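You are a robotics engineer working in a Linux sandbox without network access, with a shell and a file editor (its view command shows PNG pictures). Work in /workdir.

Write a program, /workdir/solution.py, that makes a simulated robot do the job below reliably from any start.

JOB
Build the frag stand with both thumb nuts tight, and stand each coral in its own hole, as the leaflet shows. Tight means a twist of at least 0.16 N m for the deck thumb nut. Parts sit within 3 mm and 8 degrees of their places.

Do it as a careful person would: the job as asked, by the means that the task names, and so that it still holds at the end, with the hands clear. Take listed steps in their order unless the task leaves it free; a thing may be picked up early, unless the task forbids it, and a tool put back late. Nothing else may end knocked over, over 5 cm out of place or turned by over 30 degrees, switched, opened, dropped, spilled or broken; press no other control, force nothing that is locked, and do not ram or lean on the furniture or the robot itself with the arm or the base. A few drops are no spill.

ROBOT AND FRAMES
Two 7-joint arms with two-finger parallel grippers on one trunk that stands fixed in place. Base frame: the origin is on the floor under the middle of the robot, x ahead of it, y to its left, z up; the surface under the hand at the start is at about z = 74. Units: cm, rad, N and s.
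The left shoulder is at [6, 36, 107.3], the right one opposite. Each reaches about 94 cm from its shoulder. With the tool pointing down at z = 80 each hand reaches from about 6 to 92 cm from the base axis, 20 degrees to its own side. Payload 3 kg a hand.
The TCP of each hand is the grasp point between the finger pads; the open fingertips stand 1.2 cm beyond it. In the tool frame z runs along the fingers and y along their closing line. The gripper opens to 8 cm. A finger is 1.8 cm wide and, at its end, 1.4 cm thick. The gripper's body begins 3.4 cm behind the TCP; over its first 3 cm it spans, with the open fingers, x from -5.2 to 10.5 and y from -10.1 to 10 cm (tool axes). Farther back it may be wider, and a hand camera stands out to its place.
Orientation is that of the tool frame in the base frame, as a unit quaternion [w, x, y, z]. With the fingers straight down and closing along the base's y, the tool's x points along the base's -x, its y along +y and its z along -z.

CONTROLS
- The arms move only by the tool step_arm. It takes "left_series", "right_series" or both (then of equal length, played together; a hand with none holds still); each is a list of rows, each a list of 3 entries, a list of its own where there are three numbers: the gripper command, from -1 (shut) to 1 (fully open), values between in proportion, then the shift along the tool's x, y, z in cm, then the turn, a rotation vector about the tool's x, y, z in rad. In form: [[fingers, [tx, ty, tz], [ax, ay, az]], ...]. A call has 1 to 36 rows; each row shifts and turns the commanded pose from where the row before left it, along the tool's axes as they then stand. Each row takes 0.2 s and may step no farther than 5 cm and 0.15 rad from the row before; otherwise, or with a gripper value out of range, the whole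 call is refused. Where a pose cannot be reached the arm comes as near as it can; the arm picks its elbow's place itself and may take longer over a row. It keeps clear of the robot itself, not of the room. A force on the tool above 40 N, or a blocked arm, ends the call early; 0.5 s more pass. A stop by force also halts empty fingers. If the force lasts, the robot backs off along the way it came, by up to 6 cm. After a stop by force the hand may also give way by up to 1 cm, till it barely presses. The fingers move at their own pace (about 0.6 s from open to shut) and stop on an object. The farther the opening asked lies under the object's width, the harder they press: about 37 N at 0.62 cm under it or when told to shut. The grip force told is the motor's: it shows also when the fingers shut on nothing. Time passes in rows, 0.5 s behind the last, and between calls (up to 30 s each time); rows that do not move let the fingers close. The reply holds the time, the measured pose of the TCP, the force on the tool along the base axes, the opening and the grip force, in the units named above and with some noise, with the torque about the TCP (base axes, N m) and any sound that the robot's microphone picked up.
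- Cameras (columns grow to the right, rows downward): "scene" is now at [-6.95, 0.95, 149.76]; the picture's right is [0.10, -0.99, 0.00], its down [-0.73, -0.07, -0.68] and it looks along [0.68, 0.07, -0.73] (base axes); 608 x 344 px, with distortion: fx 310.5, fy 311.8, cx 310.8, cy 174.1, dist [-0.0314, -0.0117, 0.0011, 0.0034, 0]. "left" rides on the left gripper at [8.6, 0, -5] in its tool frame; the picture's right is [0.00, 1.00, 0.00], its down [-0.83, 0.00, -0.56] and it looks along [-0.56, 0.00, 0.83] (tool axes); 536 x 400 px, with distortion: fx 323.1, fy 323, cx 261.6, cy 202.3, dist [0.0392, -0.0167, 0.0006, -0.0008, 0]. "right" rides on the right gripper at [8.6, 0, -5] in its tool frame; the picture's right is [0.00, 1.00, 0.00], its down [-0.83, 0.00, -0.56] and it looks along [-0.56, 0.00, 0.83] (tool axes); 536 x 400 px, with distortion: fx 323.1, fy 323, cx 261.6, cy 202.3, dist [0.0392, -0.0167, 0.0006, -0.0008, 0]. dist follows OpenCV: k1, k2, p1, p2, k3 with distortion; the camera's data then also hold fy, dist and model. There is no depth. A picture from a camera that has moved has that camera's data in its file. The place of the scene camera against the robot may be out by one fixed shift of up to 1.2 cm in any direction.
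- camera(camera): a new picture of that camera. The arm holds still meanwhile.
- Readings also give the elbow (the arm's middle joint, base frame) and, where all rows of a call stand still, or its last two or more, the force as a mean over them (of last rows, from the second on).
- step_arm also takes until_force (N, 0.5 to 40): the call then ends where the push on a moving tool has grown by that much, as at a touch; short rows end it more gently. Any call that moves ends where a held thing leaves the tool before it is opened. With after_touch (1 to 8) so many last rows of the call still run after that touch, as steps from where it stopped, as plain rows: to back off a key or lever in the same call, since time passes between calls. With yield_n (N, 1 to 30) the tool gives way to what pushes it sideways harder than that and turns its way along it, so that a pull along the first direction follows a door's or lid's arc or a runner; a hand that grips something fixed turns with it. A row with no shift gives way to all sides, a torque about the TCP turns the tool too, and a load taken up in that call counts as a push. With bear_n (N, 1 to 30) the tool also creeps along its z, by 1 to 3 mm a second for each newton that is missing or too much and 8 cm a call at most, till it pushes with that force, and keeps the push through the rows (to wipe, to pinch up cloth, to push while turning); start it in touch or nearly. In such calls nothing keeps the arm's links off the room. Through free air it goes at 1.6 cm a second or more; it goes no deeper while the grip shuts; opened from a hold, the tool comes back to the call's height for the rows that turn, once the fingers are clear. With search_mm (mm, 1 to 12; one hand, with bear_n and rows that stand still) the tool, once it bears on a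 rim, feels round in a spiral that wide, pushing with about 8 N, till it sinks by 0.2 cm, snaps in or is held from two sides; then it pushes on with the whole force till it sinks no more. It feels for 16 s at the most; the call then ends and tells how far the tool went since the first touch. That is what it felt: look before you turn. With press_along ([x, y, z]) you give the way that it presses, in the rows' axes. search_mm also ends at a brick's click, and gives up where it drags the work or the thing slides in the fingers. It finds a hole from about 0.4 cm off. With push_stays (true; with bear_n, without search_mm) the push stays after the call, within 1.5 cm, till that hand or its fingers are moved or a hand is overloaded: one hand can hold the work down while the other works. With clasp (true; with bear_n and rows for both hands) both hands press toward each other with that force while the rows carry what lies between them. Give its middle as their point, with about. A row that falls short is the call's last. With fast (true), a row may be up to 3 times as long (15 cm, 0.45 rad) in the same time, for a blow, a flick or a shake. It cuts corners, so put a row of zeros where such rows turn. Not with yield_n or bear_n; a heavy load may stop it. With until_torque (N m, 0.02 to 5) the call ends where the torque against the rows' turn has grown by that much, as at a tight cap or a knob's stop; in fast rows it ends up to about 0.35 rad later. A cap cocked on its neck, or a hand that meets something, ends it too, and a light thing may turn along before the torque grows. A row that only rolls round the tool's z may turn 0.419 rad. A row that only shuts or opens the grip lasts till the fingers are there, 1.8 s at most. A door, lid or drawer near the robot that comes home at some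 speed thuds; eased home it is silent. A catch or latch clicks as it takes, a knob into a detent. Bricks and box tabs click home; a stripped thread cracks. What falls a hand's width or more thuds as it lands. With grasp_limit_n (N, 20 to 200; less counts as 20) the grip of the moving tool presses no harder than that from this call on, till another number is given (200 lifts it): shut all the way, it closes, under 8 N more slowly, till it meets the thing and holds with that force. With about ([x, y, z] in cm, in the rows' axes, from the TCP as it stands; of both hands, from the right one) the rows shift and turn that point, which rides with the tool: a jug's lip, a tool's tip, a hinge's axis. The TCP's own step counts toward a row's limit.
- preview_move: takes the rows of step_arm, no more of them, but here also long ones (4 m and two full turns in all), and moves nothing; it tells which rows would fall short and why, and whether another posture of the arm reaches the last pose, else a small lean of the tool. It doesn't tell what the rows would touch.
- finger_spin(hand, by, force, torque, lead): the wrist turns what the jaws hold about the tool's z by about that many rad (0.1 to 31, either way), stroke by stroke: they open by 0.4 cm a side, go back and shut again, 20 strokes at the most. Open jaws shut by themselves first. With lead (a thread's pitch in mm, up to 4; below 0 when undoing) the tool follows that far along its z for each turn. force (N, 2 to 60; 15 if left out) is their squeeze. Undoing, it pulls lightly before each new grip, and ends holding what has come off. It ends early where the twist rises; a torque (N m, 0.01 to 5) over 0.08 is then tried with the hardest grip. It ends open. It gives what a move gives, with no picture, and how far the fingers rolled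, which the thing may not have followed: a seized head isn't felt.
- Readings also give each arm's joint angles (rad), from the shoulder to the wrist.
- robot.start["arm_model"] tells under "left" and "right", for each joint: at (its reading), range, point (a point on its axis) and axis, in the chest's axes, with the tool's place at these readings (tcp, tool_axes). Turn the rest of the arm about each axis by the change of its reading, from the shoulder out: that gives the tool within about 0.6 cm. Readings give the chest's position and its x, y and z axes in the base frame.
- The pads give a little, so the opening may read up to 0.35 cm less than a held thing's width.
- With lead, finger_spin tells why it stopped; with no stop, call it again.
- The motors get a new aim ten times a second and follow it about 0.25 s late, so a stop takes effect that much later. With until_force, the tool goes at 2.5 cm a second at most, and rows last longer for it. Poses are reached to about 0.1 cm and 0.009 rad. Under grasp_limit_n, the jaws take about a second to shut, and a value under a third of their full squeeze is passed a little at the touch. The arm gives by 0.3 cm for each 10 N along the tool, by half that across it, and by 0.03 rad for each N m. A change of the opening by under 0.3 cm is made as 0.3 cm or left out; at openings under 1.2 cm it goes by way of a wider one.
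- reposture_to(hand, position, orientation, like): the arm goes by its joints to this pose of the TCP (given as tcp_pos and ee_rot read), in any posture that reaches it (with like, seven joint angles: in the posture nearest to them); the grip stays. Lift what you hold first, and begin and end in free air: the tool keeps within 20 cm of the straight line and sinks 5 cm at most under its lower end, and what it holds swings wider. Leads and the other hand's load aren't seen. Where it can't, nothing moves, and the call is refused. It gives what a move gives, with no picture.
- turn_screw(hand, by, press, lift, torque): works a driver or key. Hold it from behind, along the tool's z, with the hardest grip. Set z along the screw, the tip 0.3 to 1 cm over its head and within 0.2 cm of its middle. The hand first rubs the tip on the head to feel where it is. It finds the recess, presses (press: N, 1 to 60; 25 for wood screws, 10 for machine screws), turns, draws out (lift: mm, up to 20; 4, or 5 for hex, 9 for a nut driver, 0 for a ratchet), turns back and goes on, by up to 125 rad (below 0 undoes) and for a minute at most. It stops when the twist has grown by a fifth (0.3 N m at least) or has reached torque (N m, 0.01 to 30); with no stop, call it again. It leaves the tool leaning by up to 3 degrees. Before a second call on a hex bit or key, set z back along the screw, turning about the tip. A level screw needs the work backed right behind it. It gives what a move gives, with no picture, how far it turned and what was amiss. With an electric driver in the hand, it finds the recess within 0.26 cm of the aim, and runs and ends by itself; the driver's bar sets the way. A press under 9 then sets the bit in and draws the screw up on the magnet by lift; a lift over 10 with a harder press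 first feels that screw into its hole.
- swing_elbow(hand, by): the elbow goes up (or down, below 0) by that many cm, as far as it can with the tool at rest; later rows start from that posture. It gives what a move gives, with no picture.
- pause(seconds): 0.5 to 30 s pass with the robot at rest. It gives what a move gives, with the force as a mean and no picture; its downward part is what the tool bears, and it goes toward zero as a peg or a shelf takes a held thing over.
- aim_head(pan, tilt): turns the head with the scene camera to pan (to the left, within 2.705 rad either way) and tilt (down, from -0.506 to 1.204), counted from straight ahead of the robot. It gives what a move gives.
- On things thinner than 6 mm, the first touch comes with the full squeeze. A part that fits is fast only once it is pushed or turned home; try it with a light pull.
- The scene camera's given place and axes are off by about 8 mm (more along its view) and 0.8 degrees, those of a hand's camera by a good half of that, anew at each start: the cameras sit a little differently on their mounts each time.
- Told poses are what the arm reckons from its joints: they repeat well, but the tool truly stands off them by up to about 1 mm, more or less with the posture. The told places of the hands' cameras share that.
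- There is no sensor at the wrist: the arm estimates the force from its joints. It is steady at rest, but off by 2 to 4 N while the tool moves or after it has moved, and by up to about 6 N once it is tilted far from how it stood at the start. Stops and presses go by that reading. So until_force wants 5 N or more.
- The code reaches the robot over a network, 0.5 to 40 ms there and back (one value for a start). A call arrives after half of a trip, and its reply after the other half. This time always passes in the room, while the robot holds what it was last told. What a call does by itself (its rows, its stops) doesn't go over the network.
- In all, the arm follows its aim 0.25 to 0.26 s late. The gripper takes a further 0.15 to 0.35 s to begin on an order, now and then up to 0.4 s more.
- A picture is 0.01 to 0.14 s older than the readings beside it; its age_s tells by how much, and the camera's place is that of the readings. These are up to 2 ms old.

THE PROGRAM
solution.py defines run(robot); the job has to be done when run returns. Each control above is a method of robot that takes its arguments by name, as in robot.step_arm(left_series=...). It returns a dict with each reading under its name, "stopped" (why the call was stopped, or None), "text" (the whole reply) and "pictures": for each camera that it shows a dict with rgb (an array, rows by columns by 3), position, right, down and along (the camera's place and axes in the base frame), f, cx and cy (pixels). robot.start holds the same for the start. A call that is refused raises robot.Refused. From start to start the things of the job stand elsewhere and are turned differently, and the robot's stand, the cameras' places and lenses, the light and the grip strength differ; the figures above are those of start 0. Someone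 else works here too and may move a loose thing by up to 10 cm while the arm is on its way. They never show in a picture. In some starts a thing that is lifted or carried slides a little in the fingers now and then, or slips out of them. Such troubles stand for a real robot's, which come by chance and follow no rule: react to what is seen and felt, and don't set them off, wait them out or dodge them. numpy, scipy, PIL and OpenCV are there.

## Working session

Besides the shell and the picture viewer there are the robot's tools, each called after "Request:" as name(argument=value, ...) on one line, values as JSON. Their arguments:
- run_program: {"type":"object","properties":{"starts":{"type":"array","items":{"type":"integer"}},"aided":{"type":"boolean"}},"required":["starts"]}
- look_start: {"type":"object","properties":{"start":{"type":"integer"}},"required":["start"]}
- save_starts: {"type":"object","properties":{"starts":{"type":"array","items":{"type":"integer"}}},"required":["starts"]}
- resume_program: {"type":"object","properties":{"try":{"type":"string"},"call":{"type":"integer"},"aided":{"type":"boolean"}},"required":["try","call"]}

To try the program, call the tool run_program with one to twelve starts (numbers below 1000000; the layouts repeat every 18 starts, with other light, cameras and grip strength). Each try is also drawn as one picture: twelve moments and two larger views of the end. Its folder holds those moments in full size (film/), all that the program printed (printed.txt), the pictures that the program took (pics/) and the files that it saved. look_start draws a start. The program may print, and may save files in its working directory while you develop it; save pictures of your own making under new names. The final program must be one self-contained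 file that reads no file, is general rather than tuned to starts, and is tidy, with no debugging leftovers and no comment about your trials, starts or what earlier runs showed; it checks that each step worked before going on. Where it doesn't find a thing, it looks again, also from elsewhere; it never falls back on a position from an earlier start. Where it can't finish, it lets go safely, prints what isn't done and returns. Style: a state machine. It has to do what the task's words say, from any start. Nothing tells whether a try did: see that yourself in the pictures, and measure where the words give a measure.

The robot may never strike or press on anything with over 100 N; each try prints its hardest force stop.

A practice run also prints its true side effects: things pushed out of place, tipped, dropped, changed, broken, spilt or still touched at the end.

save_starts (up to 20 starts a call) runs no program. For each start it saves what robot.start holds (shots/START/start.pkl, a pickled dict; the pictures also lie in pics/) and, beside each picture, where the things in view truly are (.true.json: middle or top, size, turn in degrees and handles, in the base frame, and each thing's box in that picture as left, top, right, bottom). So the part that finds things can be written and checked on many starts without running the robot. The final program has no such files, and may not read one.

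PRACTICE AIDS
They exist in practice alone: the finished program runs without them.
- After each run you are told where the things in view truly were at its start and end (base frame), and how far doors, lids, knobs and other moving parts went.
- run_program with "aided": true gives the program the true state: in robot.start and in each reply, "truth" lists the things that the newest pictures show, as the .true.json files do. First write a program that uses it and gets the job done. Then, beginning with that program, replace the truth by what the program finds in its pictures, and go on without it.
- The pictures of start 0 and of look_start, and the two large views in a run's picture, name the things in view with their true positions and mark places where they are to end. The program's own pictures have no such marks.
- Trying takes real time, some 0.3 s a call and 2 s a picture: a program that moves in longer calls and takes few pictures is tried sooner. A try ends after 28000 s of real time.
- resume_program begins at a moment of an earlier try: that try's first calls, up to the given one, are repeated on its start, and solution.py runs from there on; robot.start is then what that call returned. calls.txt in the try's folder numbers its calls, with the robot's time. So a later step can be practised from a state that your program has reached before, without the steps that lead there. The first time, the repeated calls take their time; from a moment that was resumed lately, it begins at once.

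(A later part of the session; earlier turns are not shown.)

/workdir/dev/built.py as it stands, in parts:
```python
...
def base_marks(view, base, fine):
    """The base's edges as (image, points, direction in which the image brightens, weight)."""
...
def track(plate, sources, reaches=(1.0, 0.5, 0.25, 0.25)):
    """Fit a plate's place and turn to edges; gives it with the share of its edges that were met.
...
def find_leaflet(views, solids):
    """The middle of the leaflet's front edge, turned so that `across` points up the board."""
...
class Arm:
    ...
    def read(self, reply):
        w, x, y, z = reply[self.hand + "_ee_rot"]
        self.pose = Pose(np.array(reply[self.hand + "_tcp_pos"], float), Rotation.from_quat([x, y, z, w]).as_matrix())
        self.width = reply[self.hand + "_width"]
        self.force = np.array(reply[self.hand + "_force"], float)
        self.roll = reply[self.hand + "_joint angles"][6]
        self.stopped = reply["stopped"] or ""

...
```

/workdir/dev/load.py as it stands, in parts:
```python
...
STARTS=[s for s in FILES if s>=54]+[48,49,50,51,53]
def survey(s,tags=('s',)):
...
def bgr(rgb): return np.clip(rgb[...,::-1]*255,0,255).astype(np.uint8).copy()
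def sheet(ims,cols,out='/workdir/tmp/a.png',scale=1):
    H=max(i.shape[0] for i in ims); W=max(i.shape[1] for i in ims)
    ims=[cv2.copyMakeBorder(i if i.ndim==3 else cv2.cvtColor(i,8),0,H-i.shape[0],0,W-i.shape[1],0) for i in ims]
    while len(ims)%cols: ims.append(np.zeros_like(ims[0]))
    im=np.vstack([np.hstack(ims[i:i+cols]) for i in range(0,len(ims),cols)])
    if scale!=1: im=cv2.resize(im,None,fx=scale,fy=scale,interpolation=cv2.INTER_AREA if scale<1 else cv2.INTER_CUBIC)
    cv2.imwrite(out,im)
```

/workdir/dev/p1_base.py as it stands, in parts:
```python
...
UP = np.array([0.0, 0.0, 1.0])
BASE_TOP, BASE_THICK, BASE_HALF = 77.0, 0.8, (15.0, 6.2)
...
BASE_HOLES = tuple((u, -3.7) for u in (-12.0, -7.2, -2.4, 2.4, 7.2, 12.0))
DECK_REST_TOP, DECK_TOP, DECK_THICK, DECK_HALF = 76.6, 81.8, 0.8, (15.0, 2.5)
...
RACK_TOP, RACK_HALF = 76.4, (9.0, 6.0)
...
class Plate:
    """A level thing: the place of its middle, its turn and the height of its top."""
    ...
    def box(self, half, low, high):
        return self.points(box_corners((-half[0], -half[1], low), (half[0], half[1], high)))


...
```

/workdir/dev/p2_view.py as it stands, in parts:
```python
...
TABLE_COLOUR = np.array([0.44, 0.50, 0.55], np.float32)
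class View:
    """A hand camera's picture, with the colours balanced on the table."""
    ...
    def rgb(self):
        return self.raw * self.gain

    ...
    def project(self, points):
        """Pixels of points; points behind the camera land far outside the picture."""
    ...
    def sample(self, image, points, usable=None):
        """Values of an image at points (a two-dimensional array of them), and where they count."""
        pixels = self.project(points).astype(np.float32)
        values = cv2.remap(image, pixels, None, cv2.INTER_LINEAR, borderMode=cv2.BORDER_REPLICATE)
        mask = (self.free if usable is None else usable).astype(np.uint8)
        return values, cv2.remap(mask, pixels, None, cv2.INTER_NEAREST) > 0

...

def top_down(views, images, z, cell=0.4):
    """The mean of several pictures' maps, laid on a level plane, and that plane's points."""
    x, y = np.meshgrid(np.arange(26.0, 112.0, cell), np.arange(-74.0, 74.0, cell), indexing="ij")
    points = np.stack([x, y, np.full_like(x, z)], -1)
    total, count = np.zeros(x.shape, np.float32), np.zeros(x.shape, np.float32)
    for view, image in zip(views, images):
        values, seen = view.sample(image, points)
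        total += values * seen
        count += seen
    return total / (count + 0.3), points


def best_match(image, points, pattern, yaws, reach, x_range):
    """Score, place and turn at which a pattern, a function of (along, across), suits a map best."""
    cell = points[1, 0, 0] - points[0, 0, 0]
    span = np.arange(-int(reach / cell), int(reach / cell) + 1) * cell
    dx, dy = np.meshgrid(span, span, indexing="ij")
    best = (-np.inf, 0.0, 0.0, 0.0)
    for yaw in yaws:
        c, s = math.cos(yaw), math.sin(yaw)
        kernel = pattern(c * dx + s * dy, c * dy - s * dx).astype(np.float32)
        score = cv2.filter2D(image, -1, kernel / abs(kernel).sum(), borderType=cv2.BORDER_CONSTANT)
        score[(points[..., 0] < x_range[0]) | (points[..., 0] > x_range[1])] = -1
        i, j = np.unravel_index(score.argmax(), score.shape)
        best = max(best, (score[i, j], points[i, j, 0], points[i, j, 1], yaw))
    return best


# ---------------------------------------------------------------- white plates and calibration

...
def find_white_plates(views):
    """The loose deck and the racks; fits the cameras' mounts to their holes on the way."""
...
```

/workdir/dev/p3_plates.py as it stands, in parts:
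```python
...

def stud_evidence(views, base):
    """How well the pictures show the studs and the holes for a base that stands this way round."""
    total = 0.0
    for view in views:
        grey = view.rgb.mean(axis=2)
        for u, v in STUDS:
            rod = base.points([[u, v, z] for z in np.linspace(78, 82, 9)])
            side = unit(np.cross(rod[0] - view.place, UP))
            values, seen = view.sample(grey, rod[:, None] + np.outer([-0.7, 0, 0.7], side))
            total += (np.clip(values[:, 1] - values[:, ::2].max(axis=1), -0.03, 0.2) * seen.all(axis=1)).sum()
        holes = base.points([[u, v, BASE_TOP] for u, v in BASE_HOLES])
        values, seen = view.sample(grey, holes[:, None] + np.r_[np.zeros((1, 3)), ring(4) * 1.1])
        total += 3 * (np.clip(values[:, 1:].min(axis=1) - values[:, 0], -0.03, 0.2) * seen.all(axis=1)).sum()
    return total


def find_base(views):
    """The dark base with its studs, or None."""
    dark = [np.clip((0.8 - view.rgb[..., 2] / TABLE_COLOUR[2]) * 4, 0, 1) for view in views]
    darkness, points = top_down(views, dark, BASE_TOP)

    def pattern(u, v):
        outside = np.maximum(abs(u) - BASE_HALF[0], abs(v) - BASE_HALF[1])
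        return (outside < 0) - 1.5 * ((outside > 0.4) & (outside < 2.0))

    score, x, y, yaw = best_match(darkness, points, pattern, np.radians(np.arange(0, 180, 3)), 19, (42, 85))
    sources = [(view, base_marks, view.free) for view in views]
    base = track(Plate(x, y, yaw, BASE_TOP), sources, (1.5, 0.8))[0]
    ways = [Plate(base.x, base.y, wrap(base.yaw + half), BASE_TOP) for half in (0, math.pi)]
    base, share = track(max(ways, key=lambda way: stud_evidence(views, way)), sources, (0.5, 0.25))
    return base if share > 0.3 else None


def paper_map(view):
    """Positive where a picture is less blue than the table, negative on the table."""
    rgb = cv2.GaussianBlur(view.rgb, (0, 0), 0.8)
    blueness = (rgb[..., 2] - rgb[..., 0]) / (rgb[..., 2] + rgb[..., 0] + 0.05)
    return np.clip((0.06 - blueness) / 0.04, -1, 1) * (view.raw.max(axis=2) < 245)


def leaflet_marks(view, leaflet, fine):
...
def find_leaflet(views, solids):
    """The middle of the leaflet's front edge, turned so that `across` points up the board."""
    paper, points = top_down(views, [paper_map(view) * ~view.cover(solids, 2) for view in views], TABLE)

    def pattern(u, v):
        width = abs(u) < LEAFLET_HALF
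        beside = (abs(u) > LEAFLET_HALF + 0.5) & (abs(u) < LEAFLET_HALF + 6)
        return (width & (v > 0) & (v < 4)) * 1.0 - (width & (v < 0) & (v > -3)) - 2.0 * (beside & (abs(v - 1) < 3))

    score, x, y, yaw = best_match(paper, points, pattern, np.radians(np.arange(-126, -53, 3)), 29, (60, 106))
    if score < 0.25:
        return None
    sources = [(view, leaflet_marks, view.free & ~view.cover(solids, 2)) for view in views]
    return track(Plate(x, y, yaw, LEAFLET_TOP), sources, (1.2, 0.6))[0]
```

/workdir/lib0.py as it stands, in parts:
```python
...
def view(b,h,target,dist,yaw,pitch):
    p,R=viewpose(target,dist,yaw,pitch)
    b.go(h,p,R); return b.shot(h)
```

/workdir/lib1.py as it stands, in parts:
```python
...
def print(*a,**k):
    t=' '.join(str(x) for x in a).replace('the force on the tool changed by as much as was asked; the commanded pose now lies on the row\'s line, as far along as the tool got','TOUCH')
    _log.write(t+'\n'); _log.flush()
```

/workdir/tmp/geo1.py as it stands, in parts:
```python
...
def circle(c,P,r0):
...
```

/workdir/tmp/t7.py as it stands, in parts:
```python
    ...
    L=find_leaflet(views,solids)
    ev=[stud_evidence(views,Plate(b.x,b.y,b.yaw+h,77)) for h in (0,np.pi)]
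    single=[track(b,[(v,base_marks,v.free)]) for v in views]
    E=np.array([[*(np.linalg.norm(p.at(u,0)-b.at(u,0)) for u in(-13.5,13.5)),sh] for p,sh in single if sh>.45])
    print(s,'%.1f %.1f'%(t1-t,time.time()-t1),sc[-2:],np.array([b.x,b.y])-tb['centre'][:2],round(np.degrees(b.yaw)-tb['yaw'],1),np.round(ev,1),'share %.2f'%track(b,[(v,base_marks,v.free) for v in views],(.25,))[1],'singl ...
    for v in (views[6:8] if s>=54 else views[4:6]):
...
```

```bash
cd /workdir && cat > tmp/t8.py <<'E'
import sys; sys.path.insert(0,'/workdir/dev')
from load import *
views,truth=survey(54); deck,racks=find_white_plates(views)
tb=truth['frag stand base']; print(tb)
dark=[np.clip((0.8 - view.rgb[..., 2] / TABLE_COLOUR[2]) * 4, 0, 1) for view in views]
darkness, points = top_down(views, dark, BASE_TOP)
def pattern(u, v):
    outside = np.maximum(abs(u) - BASE_HALF[0], abs(v) - BASE_HALF[1])
    return (outside < 0) - 1.5 * ((outside > 0.4) & (outside < 2.0))
r=best_match(darkness, points, pattern, np.radians(np.arange(0, 180, 3)), 19, (42, 85)); print(r)
sources = [(view, base_marks, view.free) for view in views]
b,sh=track(Plate(*r[1:],BASE_TOP),sources,(1.5,.8)); print(b,sh)
b,sh=track(b,sources,(.5,.25)); print(b,sh)
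ims=[cv2.resize((darkness[::-1,::-1]*255).astype(np.uint8),(536,400))]
for v in views[:11]:
    im=bgr(v.rgb)
    for image,P,N,w in base_marks(v,b,True):
        for q in v.project(P): cv2.circle(im,tuple(q.round().astype(int).tolist()),1,(0,0,255),-1)
    ims.append(im[::-1,::-1])
sheet(ims,4,scale=.8)
E
python3 tmp/t8.py
```

```text
{'name': 'frag stand base', 'centre': [68.7, 6.7, 78.3], 'size': [30.0, 12.4, 8.7], 'yaw': -66.0, 'tilt': 0, 'foot_top_z': [74.0, 82.7]}
(np.float32(0.41469735), np.float64(64.39999999999986), np.float64(-67.59999999999991), np.float64(0.0))
Plate(x=np.float64(64.85985248691985), y=np.float64(-68.04269928016758), yaw=np.float64(-0.018661624829000415), top=77.0) 0.1896411490529798
Plate(x=np.float64(64.93893038362091), y=np.float64(-68.03975227562073), yaw=np.float64(-0.017949542479672655), top=77.0) 0.0761277591386322
```

View /workdir/tmp/a.png

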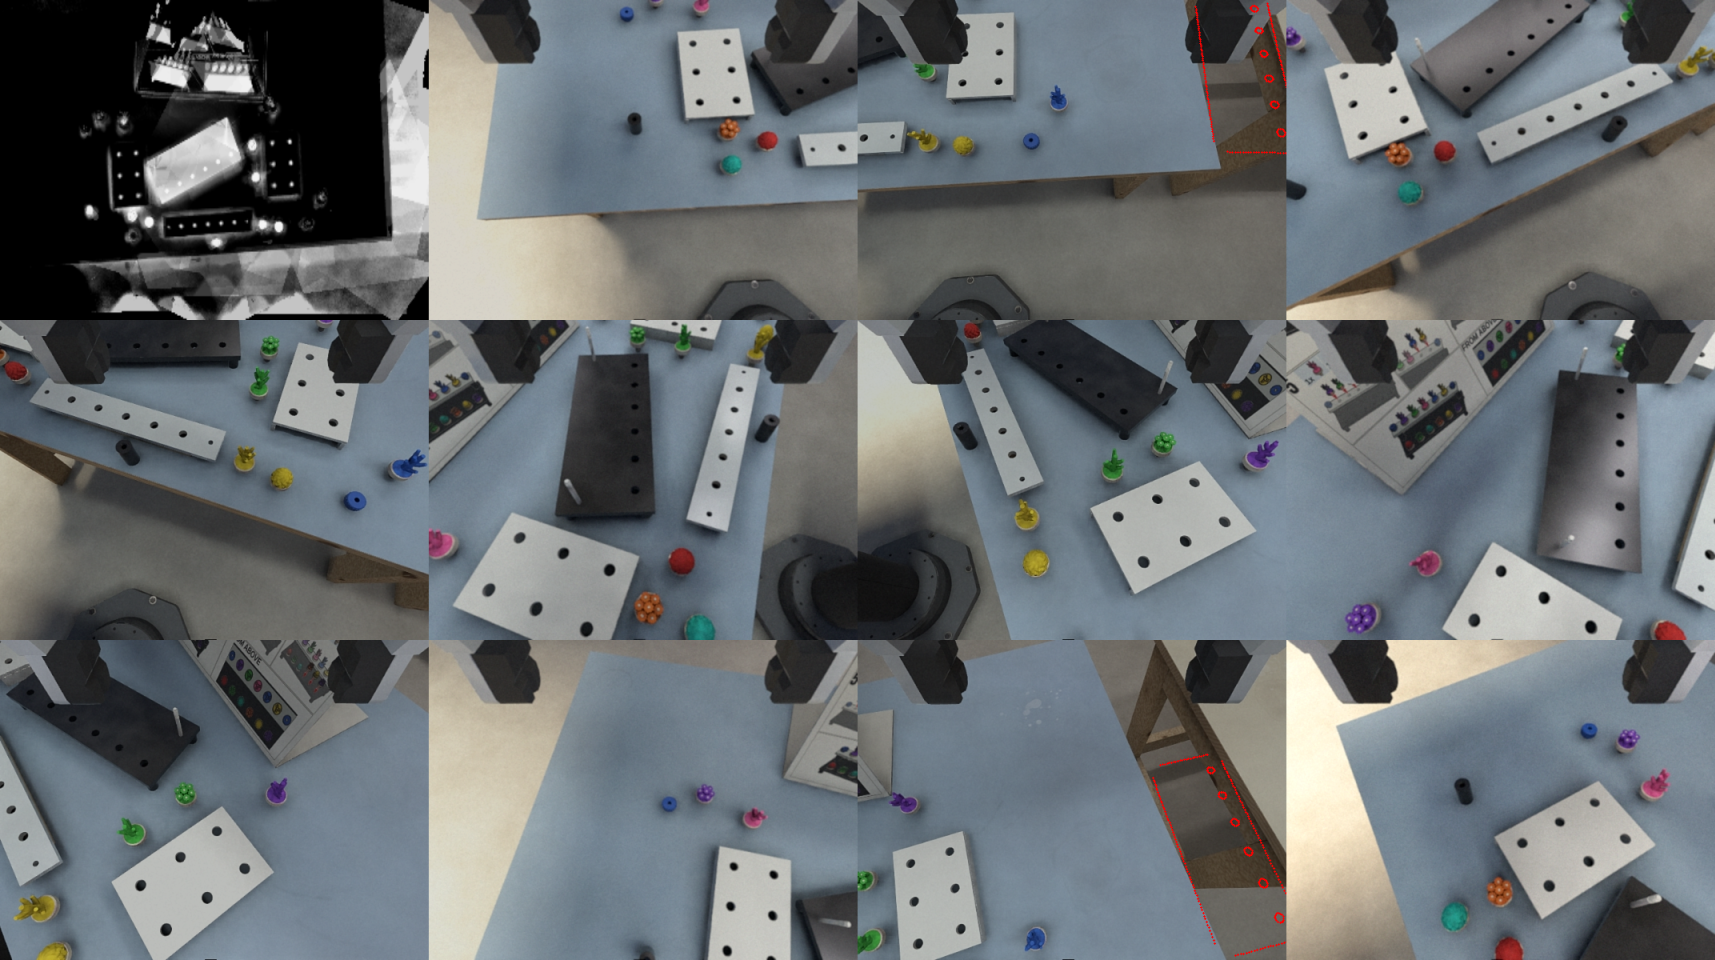

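```bash
cd /workdir && python3 - <<'E'
import re
p='dev/p2_view.py'; s=open(p).read()
s=s.replace('''borderType=cv2.BORDER_CONSTANT)
        score[(points[..., 0] < x_range[0]) | (points[..., 0] > x_range[1])] = -1''','''borderType=cv2.BORDER_REPLICATE)
        score[(points[..., 0] < x_range[0]) | (points[..., 0] > x_range[1]) | (abs(points[..., 1]) > 42)] = -1''')
open(p,'w').write(s)
E
python3 tmp/t7.py
```

```text
54 0.7 1.0 [0.39, 0.77] [ 0.04 -0.06] -0.4 [26.2 -3.1] share 0.49 single 8 [0.07 0.04 0.55] [0.47 0.47 0.65] leaf [ 88.2   5.4 -92.1]
55 0.7 1.0 [0.43, 0.76] [ 0.01 -0.05] -0.1 [30.1 -2.9] share 0.59 single 9 [0.04 0.04 0.63] [0.14 0.09 0.78] leaf [ 79.    0.  -93.7]
56 0.7 1.0 [0.46, 0.75] [ 0.1  -0.03] -0.4 [30.  -3.3] share 0.54 single 9 [0.07 0.07 0.58] [0.13 0.14 0.8 ] leaf [  91.3  -10.1 -104.2]Traceback (most recent call last):
  File "/workdir/tmp/t7.py", line 11, in <module>
    solids=[b.box(BASE_HALF,74,77),deck.box(DECK_HALF,74,76.6)]+[r.box(RACK_HALF,74,76.4) for r in racks]
            ^^^^^
AttributeError: 'NoneType' object has no attribute 'box'
```

View /workdir/tmp/a.png

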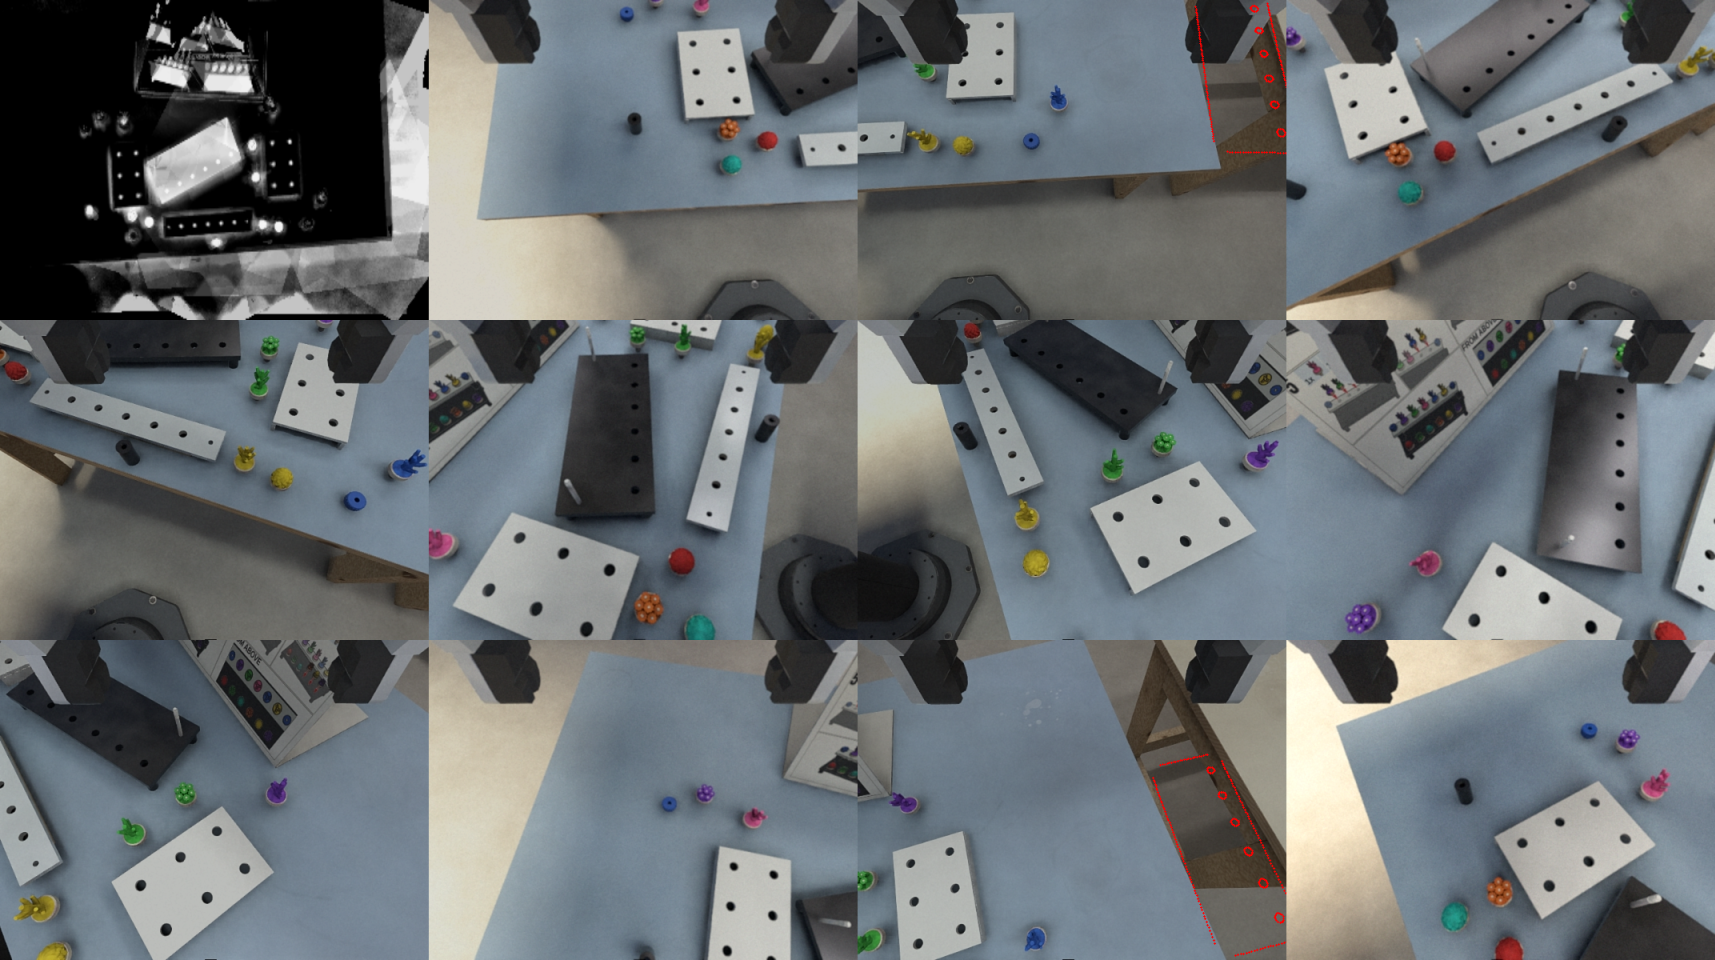

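```bash
cd /workdir && cat > tmp/t8.py <<'E'
import sys; sys.path.insert(0,'/workdir/dev')
from load import *
ims=[]
for s in STARTS:
    views,truth=survey(s); deck,racks=find_white_plates(views)
    tb=truth['frag stand base']
    dark=[np.clip((0.8 - view.rgb[..., 2] / TABLE_COLOUR[2]) * 4, 0, 1) for view in views]
    darkness, points = top_down(views, dark, BASE_TOP)
    def pattern(u, v):
        outside = np.maximum(abs(u) - BASE_HALF[0], abs(v) - BASE_HALF[1])
        return (outside < 0) - 1.5 * ((outside > 0.4) & (outside < 2.0))
    r=best_match(darkness, points, pattern, np.radians(np.arange(0, 180, 3)), 19, (42, 85))
    sources = [(view, base_marks, view.free) for view in views]
    b,sh=track(Plate(*r[1:],BASE_TOP),sources,(1.5,.8,.5,.25)); print(s,np.array(r),tb['centre'],tb['yaw'],np.array([b.x,b.y,np.degrees(b.yaw),sh]))
    ims.append((darkness[::-1,::-1]*255).astype(np.uint8))
sheet(ims,4,scale=1)
E
python3 tmp/t8.py
```

```text
54 [ 0.39 68.4   6.8   1.99] [68.7, 6.7, 78.3] -66.0 [ 68.75   6.63 113.58   0.37]
55 [ 0.43 55.2  -9.6   1.83] [55.3, -9.8, 78.3] -74.0 [ 55.31  -9.85 105.93   0.4 ]
56 [ 0.46 68.8  -5.6   1.47] [69.0, -5.6, 78.3] -96.0 [69.1  -5.62 83.6   0.38]
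57 [ 0.42 59.2   3.2   1.62] [60.3, 2.9, 78.3] -88.0 [58.83  2.81 91.86  0.24]
58 [ 0.43 68.4  -2.8   1.62] [68.7, -2.8, 78.3] -86.0 [68.68 -2.81 93.94  0.44]
59 [ 0.41 53.6   2.8   1.62] [53.6, 3.0, 78.3] -88.0 [53.53  2.88 92.18  0.33]
60 [ 0.44 67.2  -4.    1.47] [67.4, -4.1, 78.3] -94.0 [67.43 -4.01 86.    0.31]
61 [  0.45  66.   -15.6    1.52] [66.4, -15.5, 78.3] -94.0 [ 66.34 -15.48  86.15   0.46]
62 [ 0.42 66.   -1.6   1.57] [66.1, -1.8, 78.3] -89.0 [66.15 -1.94 90.83  0.35]
63 [ 0.39 61.2  11.6   1.68] [61.5, 11.7, 78.3] -85.0 [61.49 11.65 95.02  0.41]
64 [ 0.41 56.4  -3.2   1.52] [56.4, -3.0, 78.3] -93.0 [56.42 -3.07 87.06  0.31]
65 [  0.46  56.8  -12.     1.52] [56.8, -11.8, 78.3] -94.0 [ 56.86 -11.88  85.55   0.42]
48 [ 0.33 62.8  11.6   1.47] [63.6, 10.5, 78.3] -92.0 [63.52 10.39 87.78  0.4 ]
49 [ 0.36 62.8  -6.    1.68] [63.4, -2.4, 78.3] 94.0 [63.6  -5.97 93.75  0.39]
50 [ 0.34 62.8  -4.    1.62] [63.0, -0.7, 78.3] -86.0 [63.17 -4.04 94.06  0.32]
51 [  0.31  64.4  -14.8    1.68] [66.1, -9.6, 78.3] -92.0 [ 64.33 -14.59  96.93   0.06]
53 [ 0.35 60.    3.6   1.62] [61.6, 3.2, 78.3] -80.0 [60.32  3.24 91.89  0.09]
```

View /workdir/tmp/a.png

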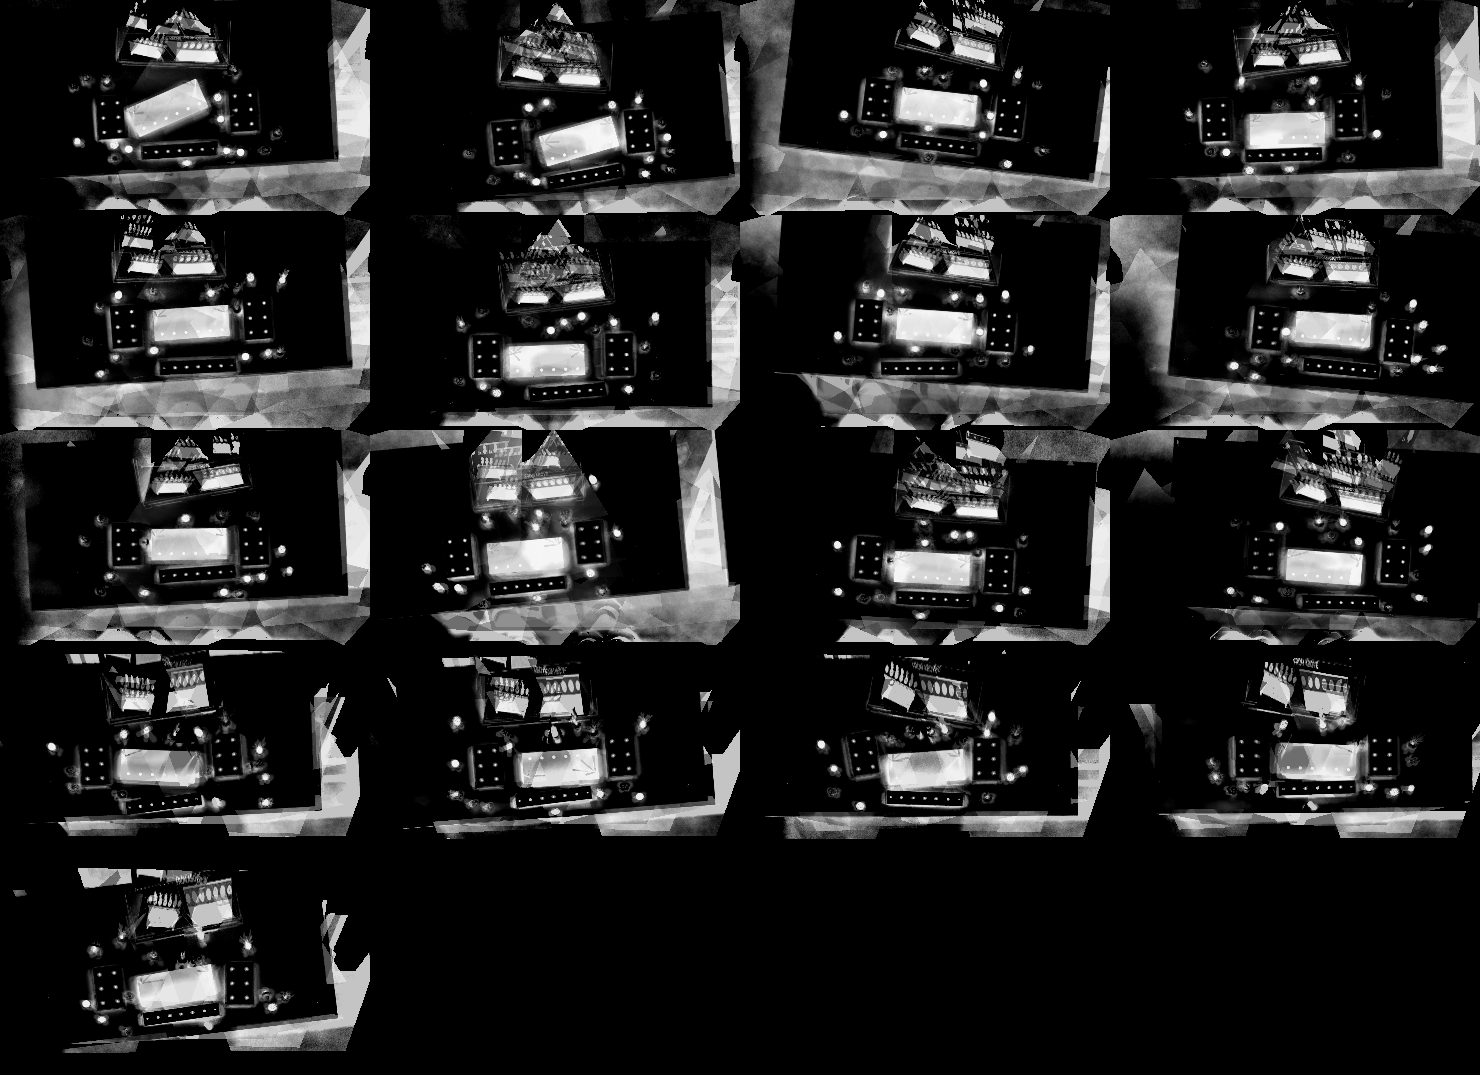

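```bash
cd /workdir && python3 - <<'E'
p='dev/p2_view.py'; s=open(p).read()
a=s.index('def top_down'); b=s.index('# ---------------------------------------------------------------- white plates')
s=s[:a]+'''CELL = 0.4
GRID = np.stack(np.meshgrid(np.arange(26.0, 112.0, CELL), np.arange(-74.0, 74.0, CELL), [0.0], indexing="ij"), -1)[:, :, 0]


def top_down(views, images, z):
    """The mean of several pictures' maps, laid on the grid at a height."""
    total, count = np.zeros((2, *GRID.shape[:2]), np.float32)
    for view, image in zip(views, images):
        values, seen = view.sample(image, GRID + UP * z)
        total += values * seen
        count += seen
    return total / (count + 0.3)


def best_match(layers, yaws, reach, x_range):
    """Score, place and turn at which patterns, functions of (along, across), suit their maps best."""
    span = np.arange(-int(reach / CELL), int(reach / CELL) + 1) * CELL
    dx, dy = np.meshgrid(span, span, indexing="ij")
    allowed = (GRID[..., 0] > x_range[0]) & (GRID[..., 0] < x_range[1]) & (abs(GRID[..., 1]) < 42)
    best = (-np.inf, 0.0, 0.0, 0.0)
    for yaw in yaws:
        c, s = math.cos(yaw), math.sin(yaw)
        score = np.where(allowed, 0.0, -9.0)
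        for image, pattern in layers:
            kernel = pattern(c * dx + s * dy, c * dy - s * dx).astype(np.float32)
            score += cv2.filter2D(image, -1, kernel / abs(kernel).sum(), borderType=cv2.BORDER_REPLICATE)
        i, j = np.unravel_index(score.argmax(), score.shape)
        best = max(best, (score[i, j], *GRID[i, j, :2], yaw))
    return best


'''+s[b:]
open(p,'w').write(s)
p='dev/p3_plates.py'; s=open(p).read()
a=s.index('def stud_evidence'); b=s.index('def paper_map')
s=s[:a]+'''def find_base(views):
    """The dark base, known by its outline and its row of holes, or None."""
    dark, spots = [], []
    for view in views:
        blue = cv2.GaussianBlur(view.rgb[..., 2] / TABLE_COLOUR[2], (0, 0), 0.8)
        around = cv2.morphologyEx(blue, cv2.MORPH_CLOSE, np.ones((23, 23), np.uint8))
        dark.append(np.clip((0.8 - blue) * 4, 0, 1))
        spots.append(np.clip(3 * (0.9 - blue / (around + 0.01)), 0, 1) * (around < 1.0))

    def outline(u, v):
        outside = np.maximum(abs(u) - BASE_HALF[0], abs(v) - BASE_HALF[1])
        return (outside < 0) - 0.7 * ((outside > 0.4) & (outside < 2.0))

    def holes(u, v):
        gap = np.min([np.hypot(u - hole[0], v - hole[1]) for hole in BASE_HOLES], axis=0)
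        return (gap < 0.55) - 0.3 * ((gap > 0.9) & (gap < 1.35))

    layers = [(top_down(views, dark, BASE_TOP), outline), (top_down(views, spots, BASE_TOP), holes)]
    _, x, y, yaw = best_match(layers, np.radians(np.arange(-180, 180, 3)), 19, (42, 85))
    base, share = track(Plate(x, y, yaw, BASE_TOP), [(view, base_marks, view.free) for view in views], (0.55, 0.25, 0.25))
    return base if share > 0.2 else None


'''+s[b:]
s=s.replace('''    paper, points = top_down(views''','''    paper = top_down(views''').replace("best_match(paper, points, pattern,","best_match([(paper, pattern)],")
open(p,'w').write(s)
p='tmp/t7.py'; s=open(p).read()
s=s.replace("    ev=[stud_evidence(views,Plate(b.x,b.y,b.yaw+h,77)) for h in (0,np.pi)]\n","").replace("np.round(ev,1),","").replace("if sh>.45","if sh>.3")
open(p,'w').write(s)
E
python3 tmp/t7.py
```

```text
54 1.1 0.7 [0.92, 0.77] [ 0.04 -0.06] -0.4 share 0.50 single 9 [0.07 0.04 0.53] [0.47 0.48 0.66] leaf [ 88.2   5.4 -92.1]
55 1.2 1.0 [0.99, 0.76] [ 0.01 -0.05] -0.1 share 0.58 single 10 [0.05 0.04 0.6 ] [0.77 0.78 0.78] leaf [ 79.    0.  -93.7]
56 1.3 0.9 [1.06, 0.75] [ 0.1  -0.03] -0.4 share 0.54 single 10 [0.06 0.07 0.57] [0.13 0.14 0.8 ] leaf [  91.3  -10.1 -104.2]
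57 1.2 0.9 [0.99, 0.78] [ 0.03 -0.03] -0.4 share 0.44 single 12 [0.07 0.05 0.47] [1.58 1.4  0.64] leaf [ 86.1  -0.  -82.6]
58 1.2 0.9 [0.94, 0.78] [-0.01 -0.01] -0.0 share 0.60 single 11 [0.04 0.03 0.55] [0.24 0.09 0.8 ] leaf [ 88.4   6.5 -87.7]
59 1.3 0.9 [0.96, 0.75] [-0.06 -0.12] 0.1 share 0.50 single 8 [0.07 0.08 0.56] [0.18 0.12 0.79] leaf [ 77.   -1.9 -82.9]
60 1.2 0.8 [0.98, 0.78] [0.04 0.09] -0.0 share 0.45 single 9 [0.1  0.09 0.54] [0.15 0.25 0.82] leaf [ 88.9  -7.8 -97.4]
61 1.2 0.9 [0.98, 0.84] [-0.06  0.02] 0.2 share 0.63 single 11 [0.04 0.04 0.65] [0.16 0.16 0.8 ] leaf [ 86.3 -11.7 -92.5]
62 1.2 0.9 [0.96, 0.83] [ 0.05 -0.14] -0.1 share 0.47 single 9 [0.08 0.09 0.52] [0.37 0.37 0.73] leaf [ 87.7  -5.4 -79.7]
63 1.3 0.9 [0.97, 0.68] [-0.01 -0.04] 0.0 share 0.57 single 12 [0.05 0.04 0.57] [0.1  0.24 0.8 ] leaf [ 84.3  10.7 -83.5]
64 1.3 0.9 [0.97, 0.8] [ 0.02 -0.08] 0.0 share 0.40 single 9 [0.11 0.09 0.47] [0.19 0.21 0.59] leaf [ 78.2 -11.2 -94.3]
65 1.2 0.9 [0.98, 0.75] [ 0.06 -0.08] -0.4 share 0.57 single 10 [0.06 0.04 0.6 ] [0.63 0.72 0.8 ] leaf [  81.9  -16.9 -100.7]
48 1.2 0.6 [0.83, 0.82] [-0.07 -0.12] -0.2 share 0.55 single 5 [0.05 0.05 0.54] [0.49 0.49 0.68] leaf [ 86.8   8.7 -81. ]
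49 1.1 0.6 [0.86, 0.78] [-0.02 -0.01] -0.3 share 0.62 single 10 [0.04 0.07 0.45] [1.06 1.03 0.79] leaf [ 84.9   7.3 -85.5]
50 1.1 0.6 [0.91, 0.69] [-0.05 -0.02] 0.0 share 0.57 single 9 [0.09 0.07 0.47] [0.61 0.63 0.78] leaf [  86.4    1.2 -100.4]
51 1.1 0.6 [0.85, 0.73] [-0.07 -0.08] -0.3 share 0.63 single 5 [0.02 0.04 0.62] [0.24 0.24 0.76] leaf [ 88.2  -2.4 -99.8]
53 1.1 0.6 [0.98, 0.62] [-0.06  0.03] -0.3 share 0.58 single 7 [0.03 0.05 0.55] [0.21 0.1  0.83] leaf [ 86.6  -1.4 -78.5]
```

View /workdir/tmp/a.png

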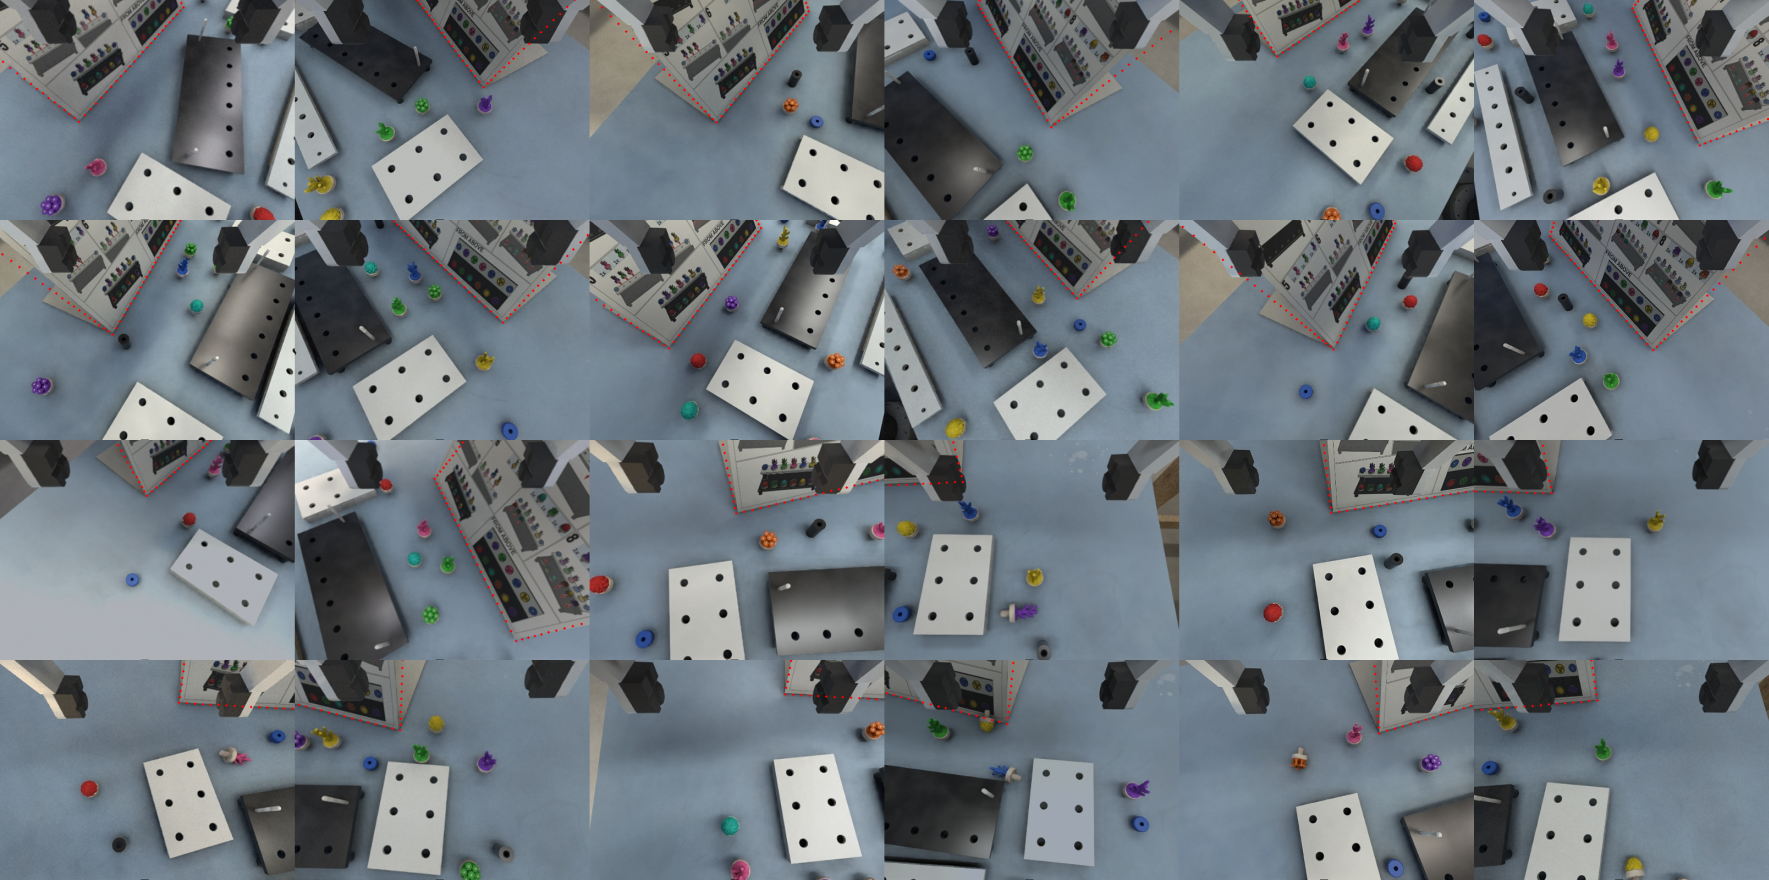

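```bash
cd /workdir && cat > tmp/t9.py <<'E'
import sys; sys.path.insert(0,'/workdir/dev')
from load import *
ims=[]
for s in (55,59,57):
    views,truth=survey(s); deck,racks=find_white_plates(views); b=find_base(views)
    solids=[b.box(BASE_HALF,74,77),deck.box(DECK_HALF,74,76.6)]+[r.box(RACK_HALF,74,76.4) for r in racks]
    L=find_leaflet(views,solids)
    d=pickle.load(open(f'shots/{s%18}/start.pkl','rb'))
    sv=View(d['pictures']['scene'],'left',np.zeros(6),np.zeros(3),np.eye(3),0); sv.gain=np.ones(3,np.float32)/255
    for v in views[6:8]+[sv]:
        im=cv2.resize(bgr(v.rgb),None,fx=1.2,fy=1.2)
        for ang,col in ((45,(0,0,255)),(55,(0,255,0)),(65,(255,0,0)),(75,(0,255,255))):
            dv,dz=29.7*np.cos(np.radians(ang)),29.7*np.sin(np.radians(ang))
            P=L.points([[-21,0,74],[21,0,74],[21,dv,74+dz],[-21,dv,74+dz],[-21,0,74]])
            for a,c in zip(P,P[1:]):
                for q in v.project(np.linspace(a,c,25))*1.2: cv2.circle(im,tuple(q.round().astype(int).tolist()),1,col,-1)
        ims.append(im if v is sv else im[::-1,::-1])
sheet(ims,3,scale=.85)
E
python3 tmp/t9.py
```

```text
(no output)
```

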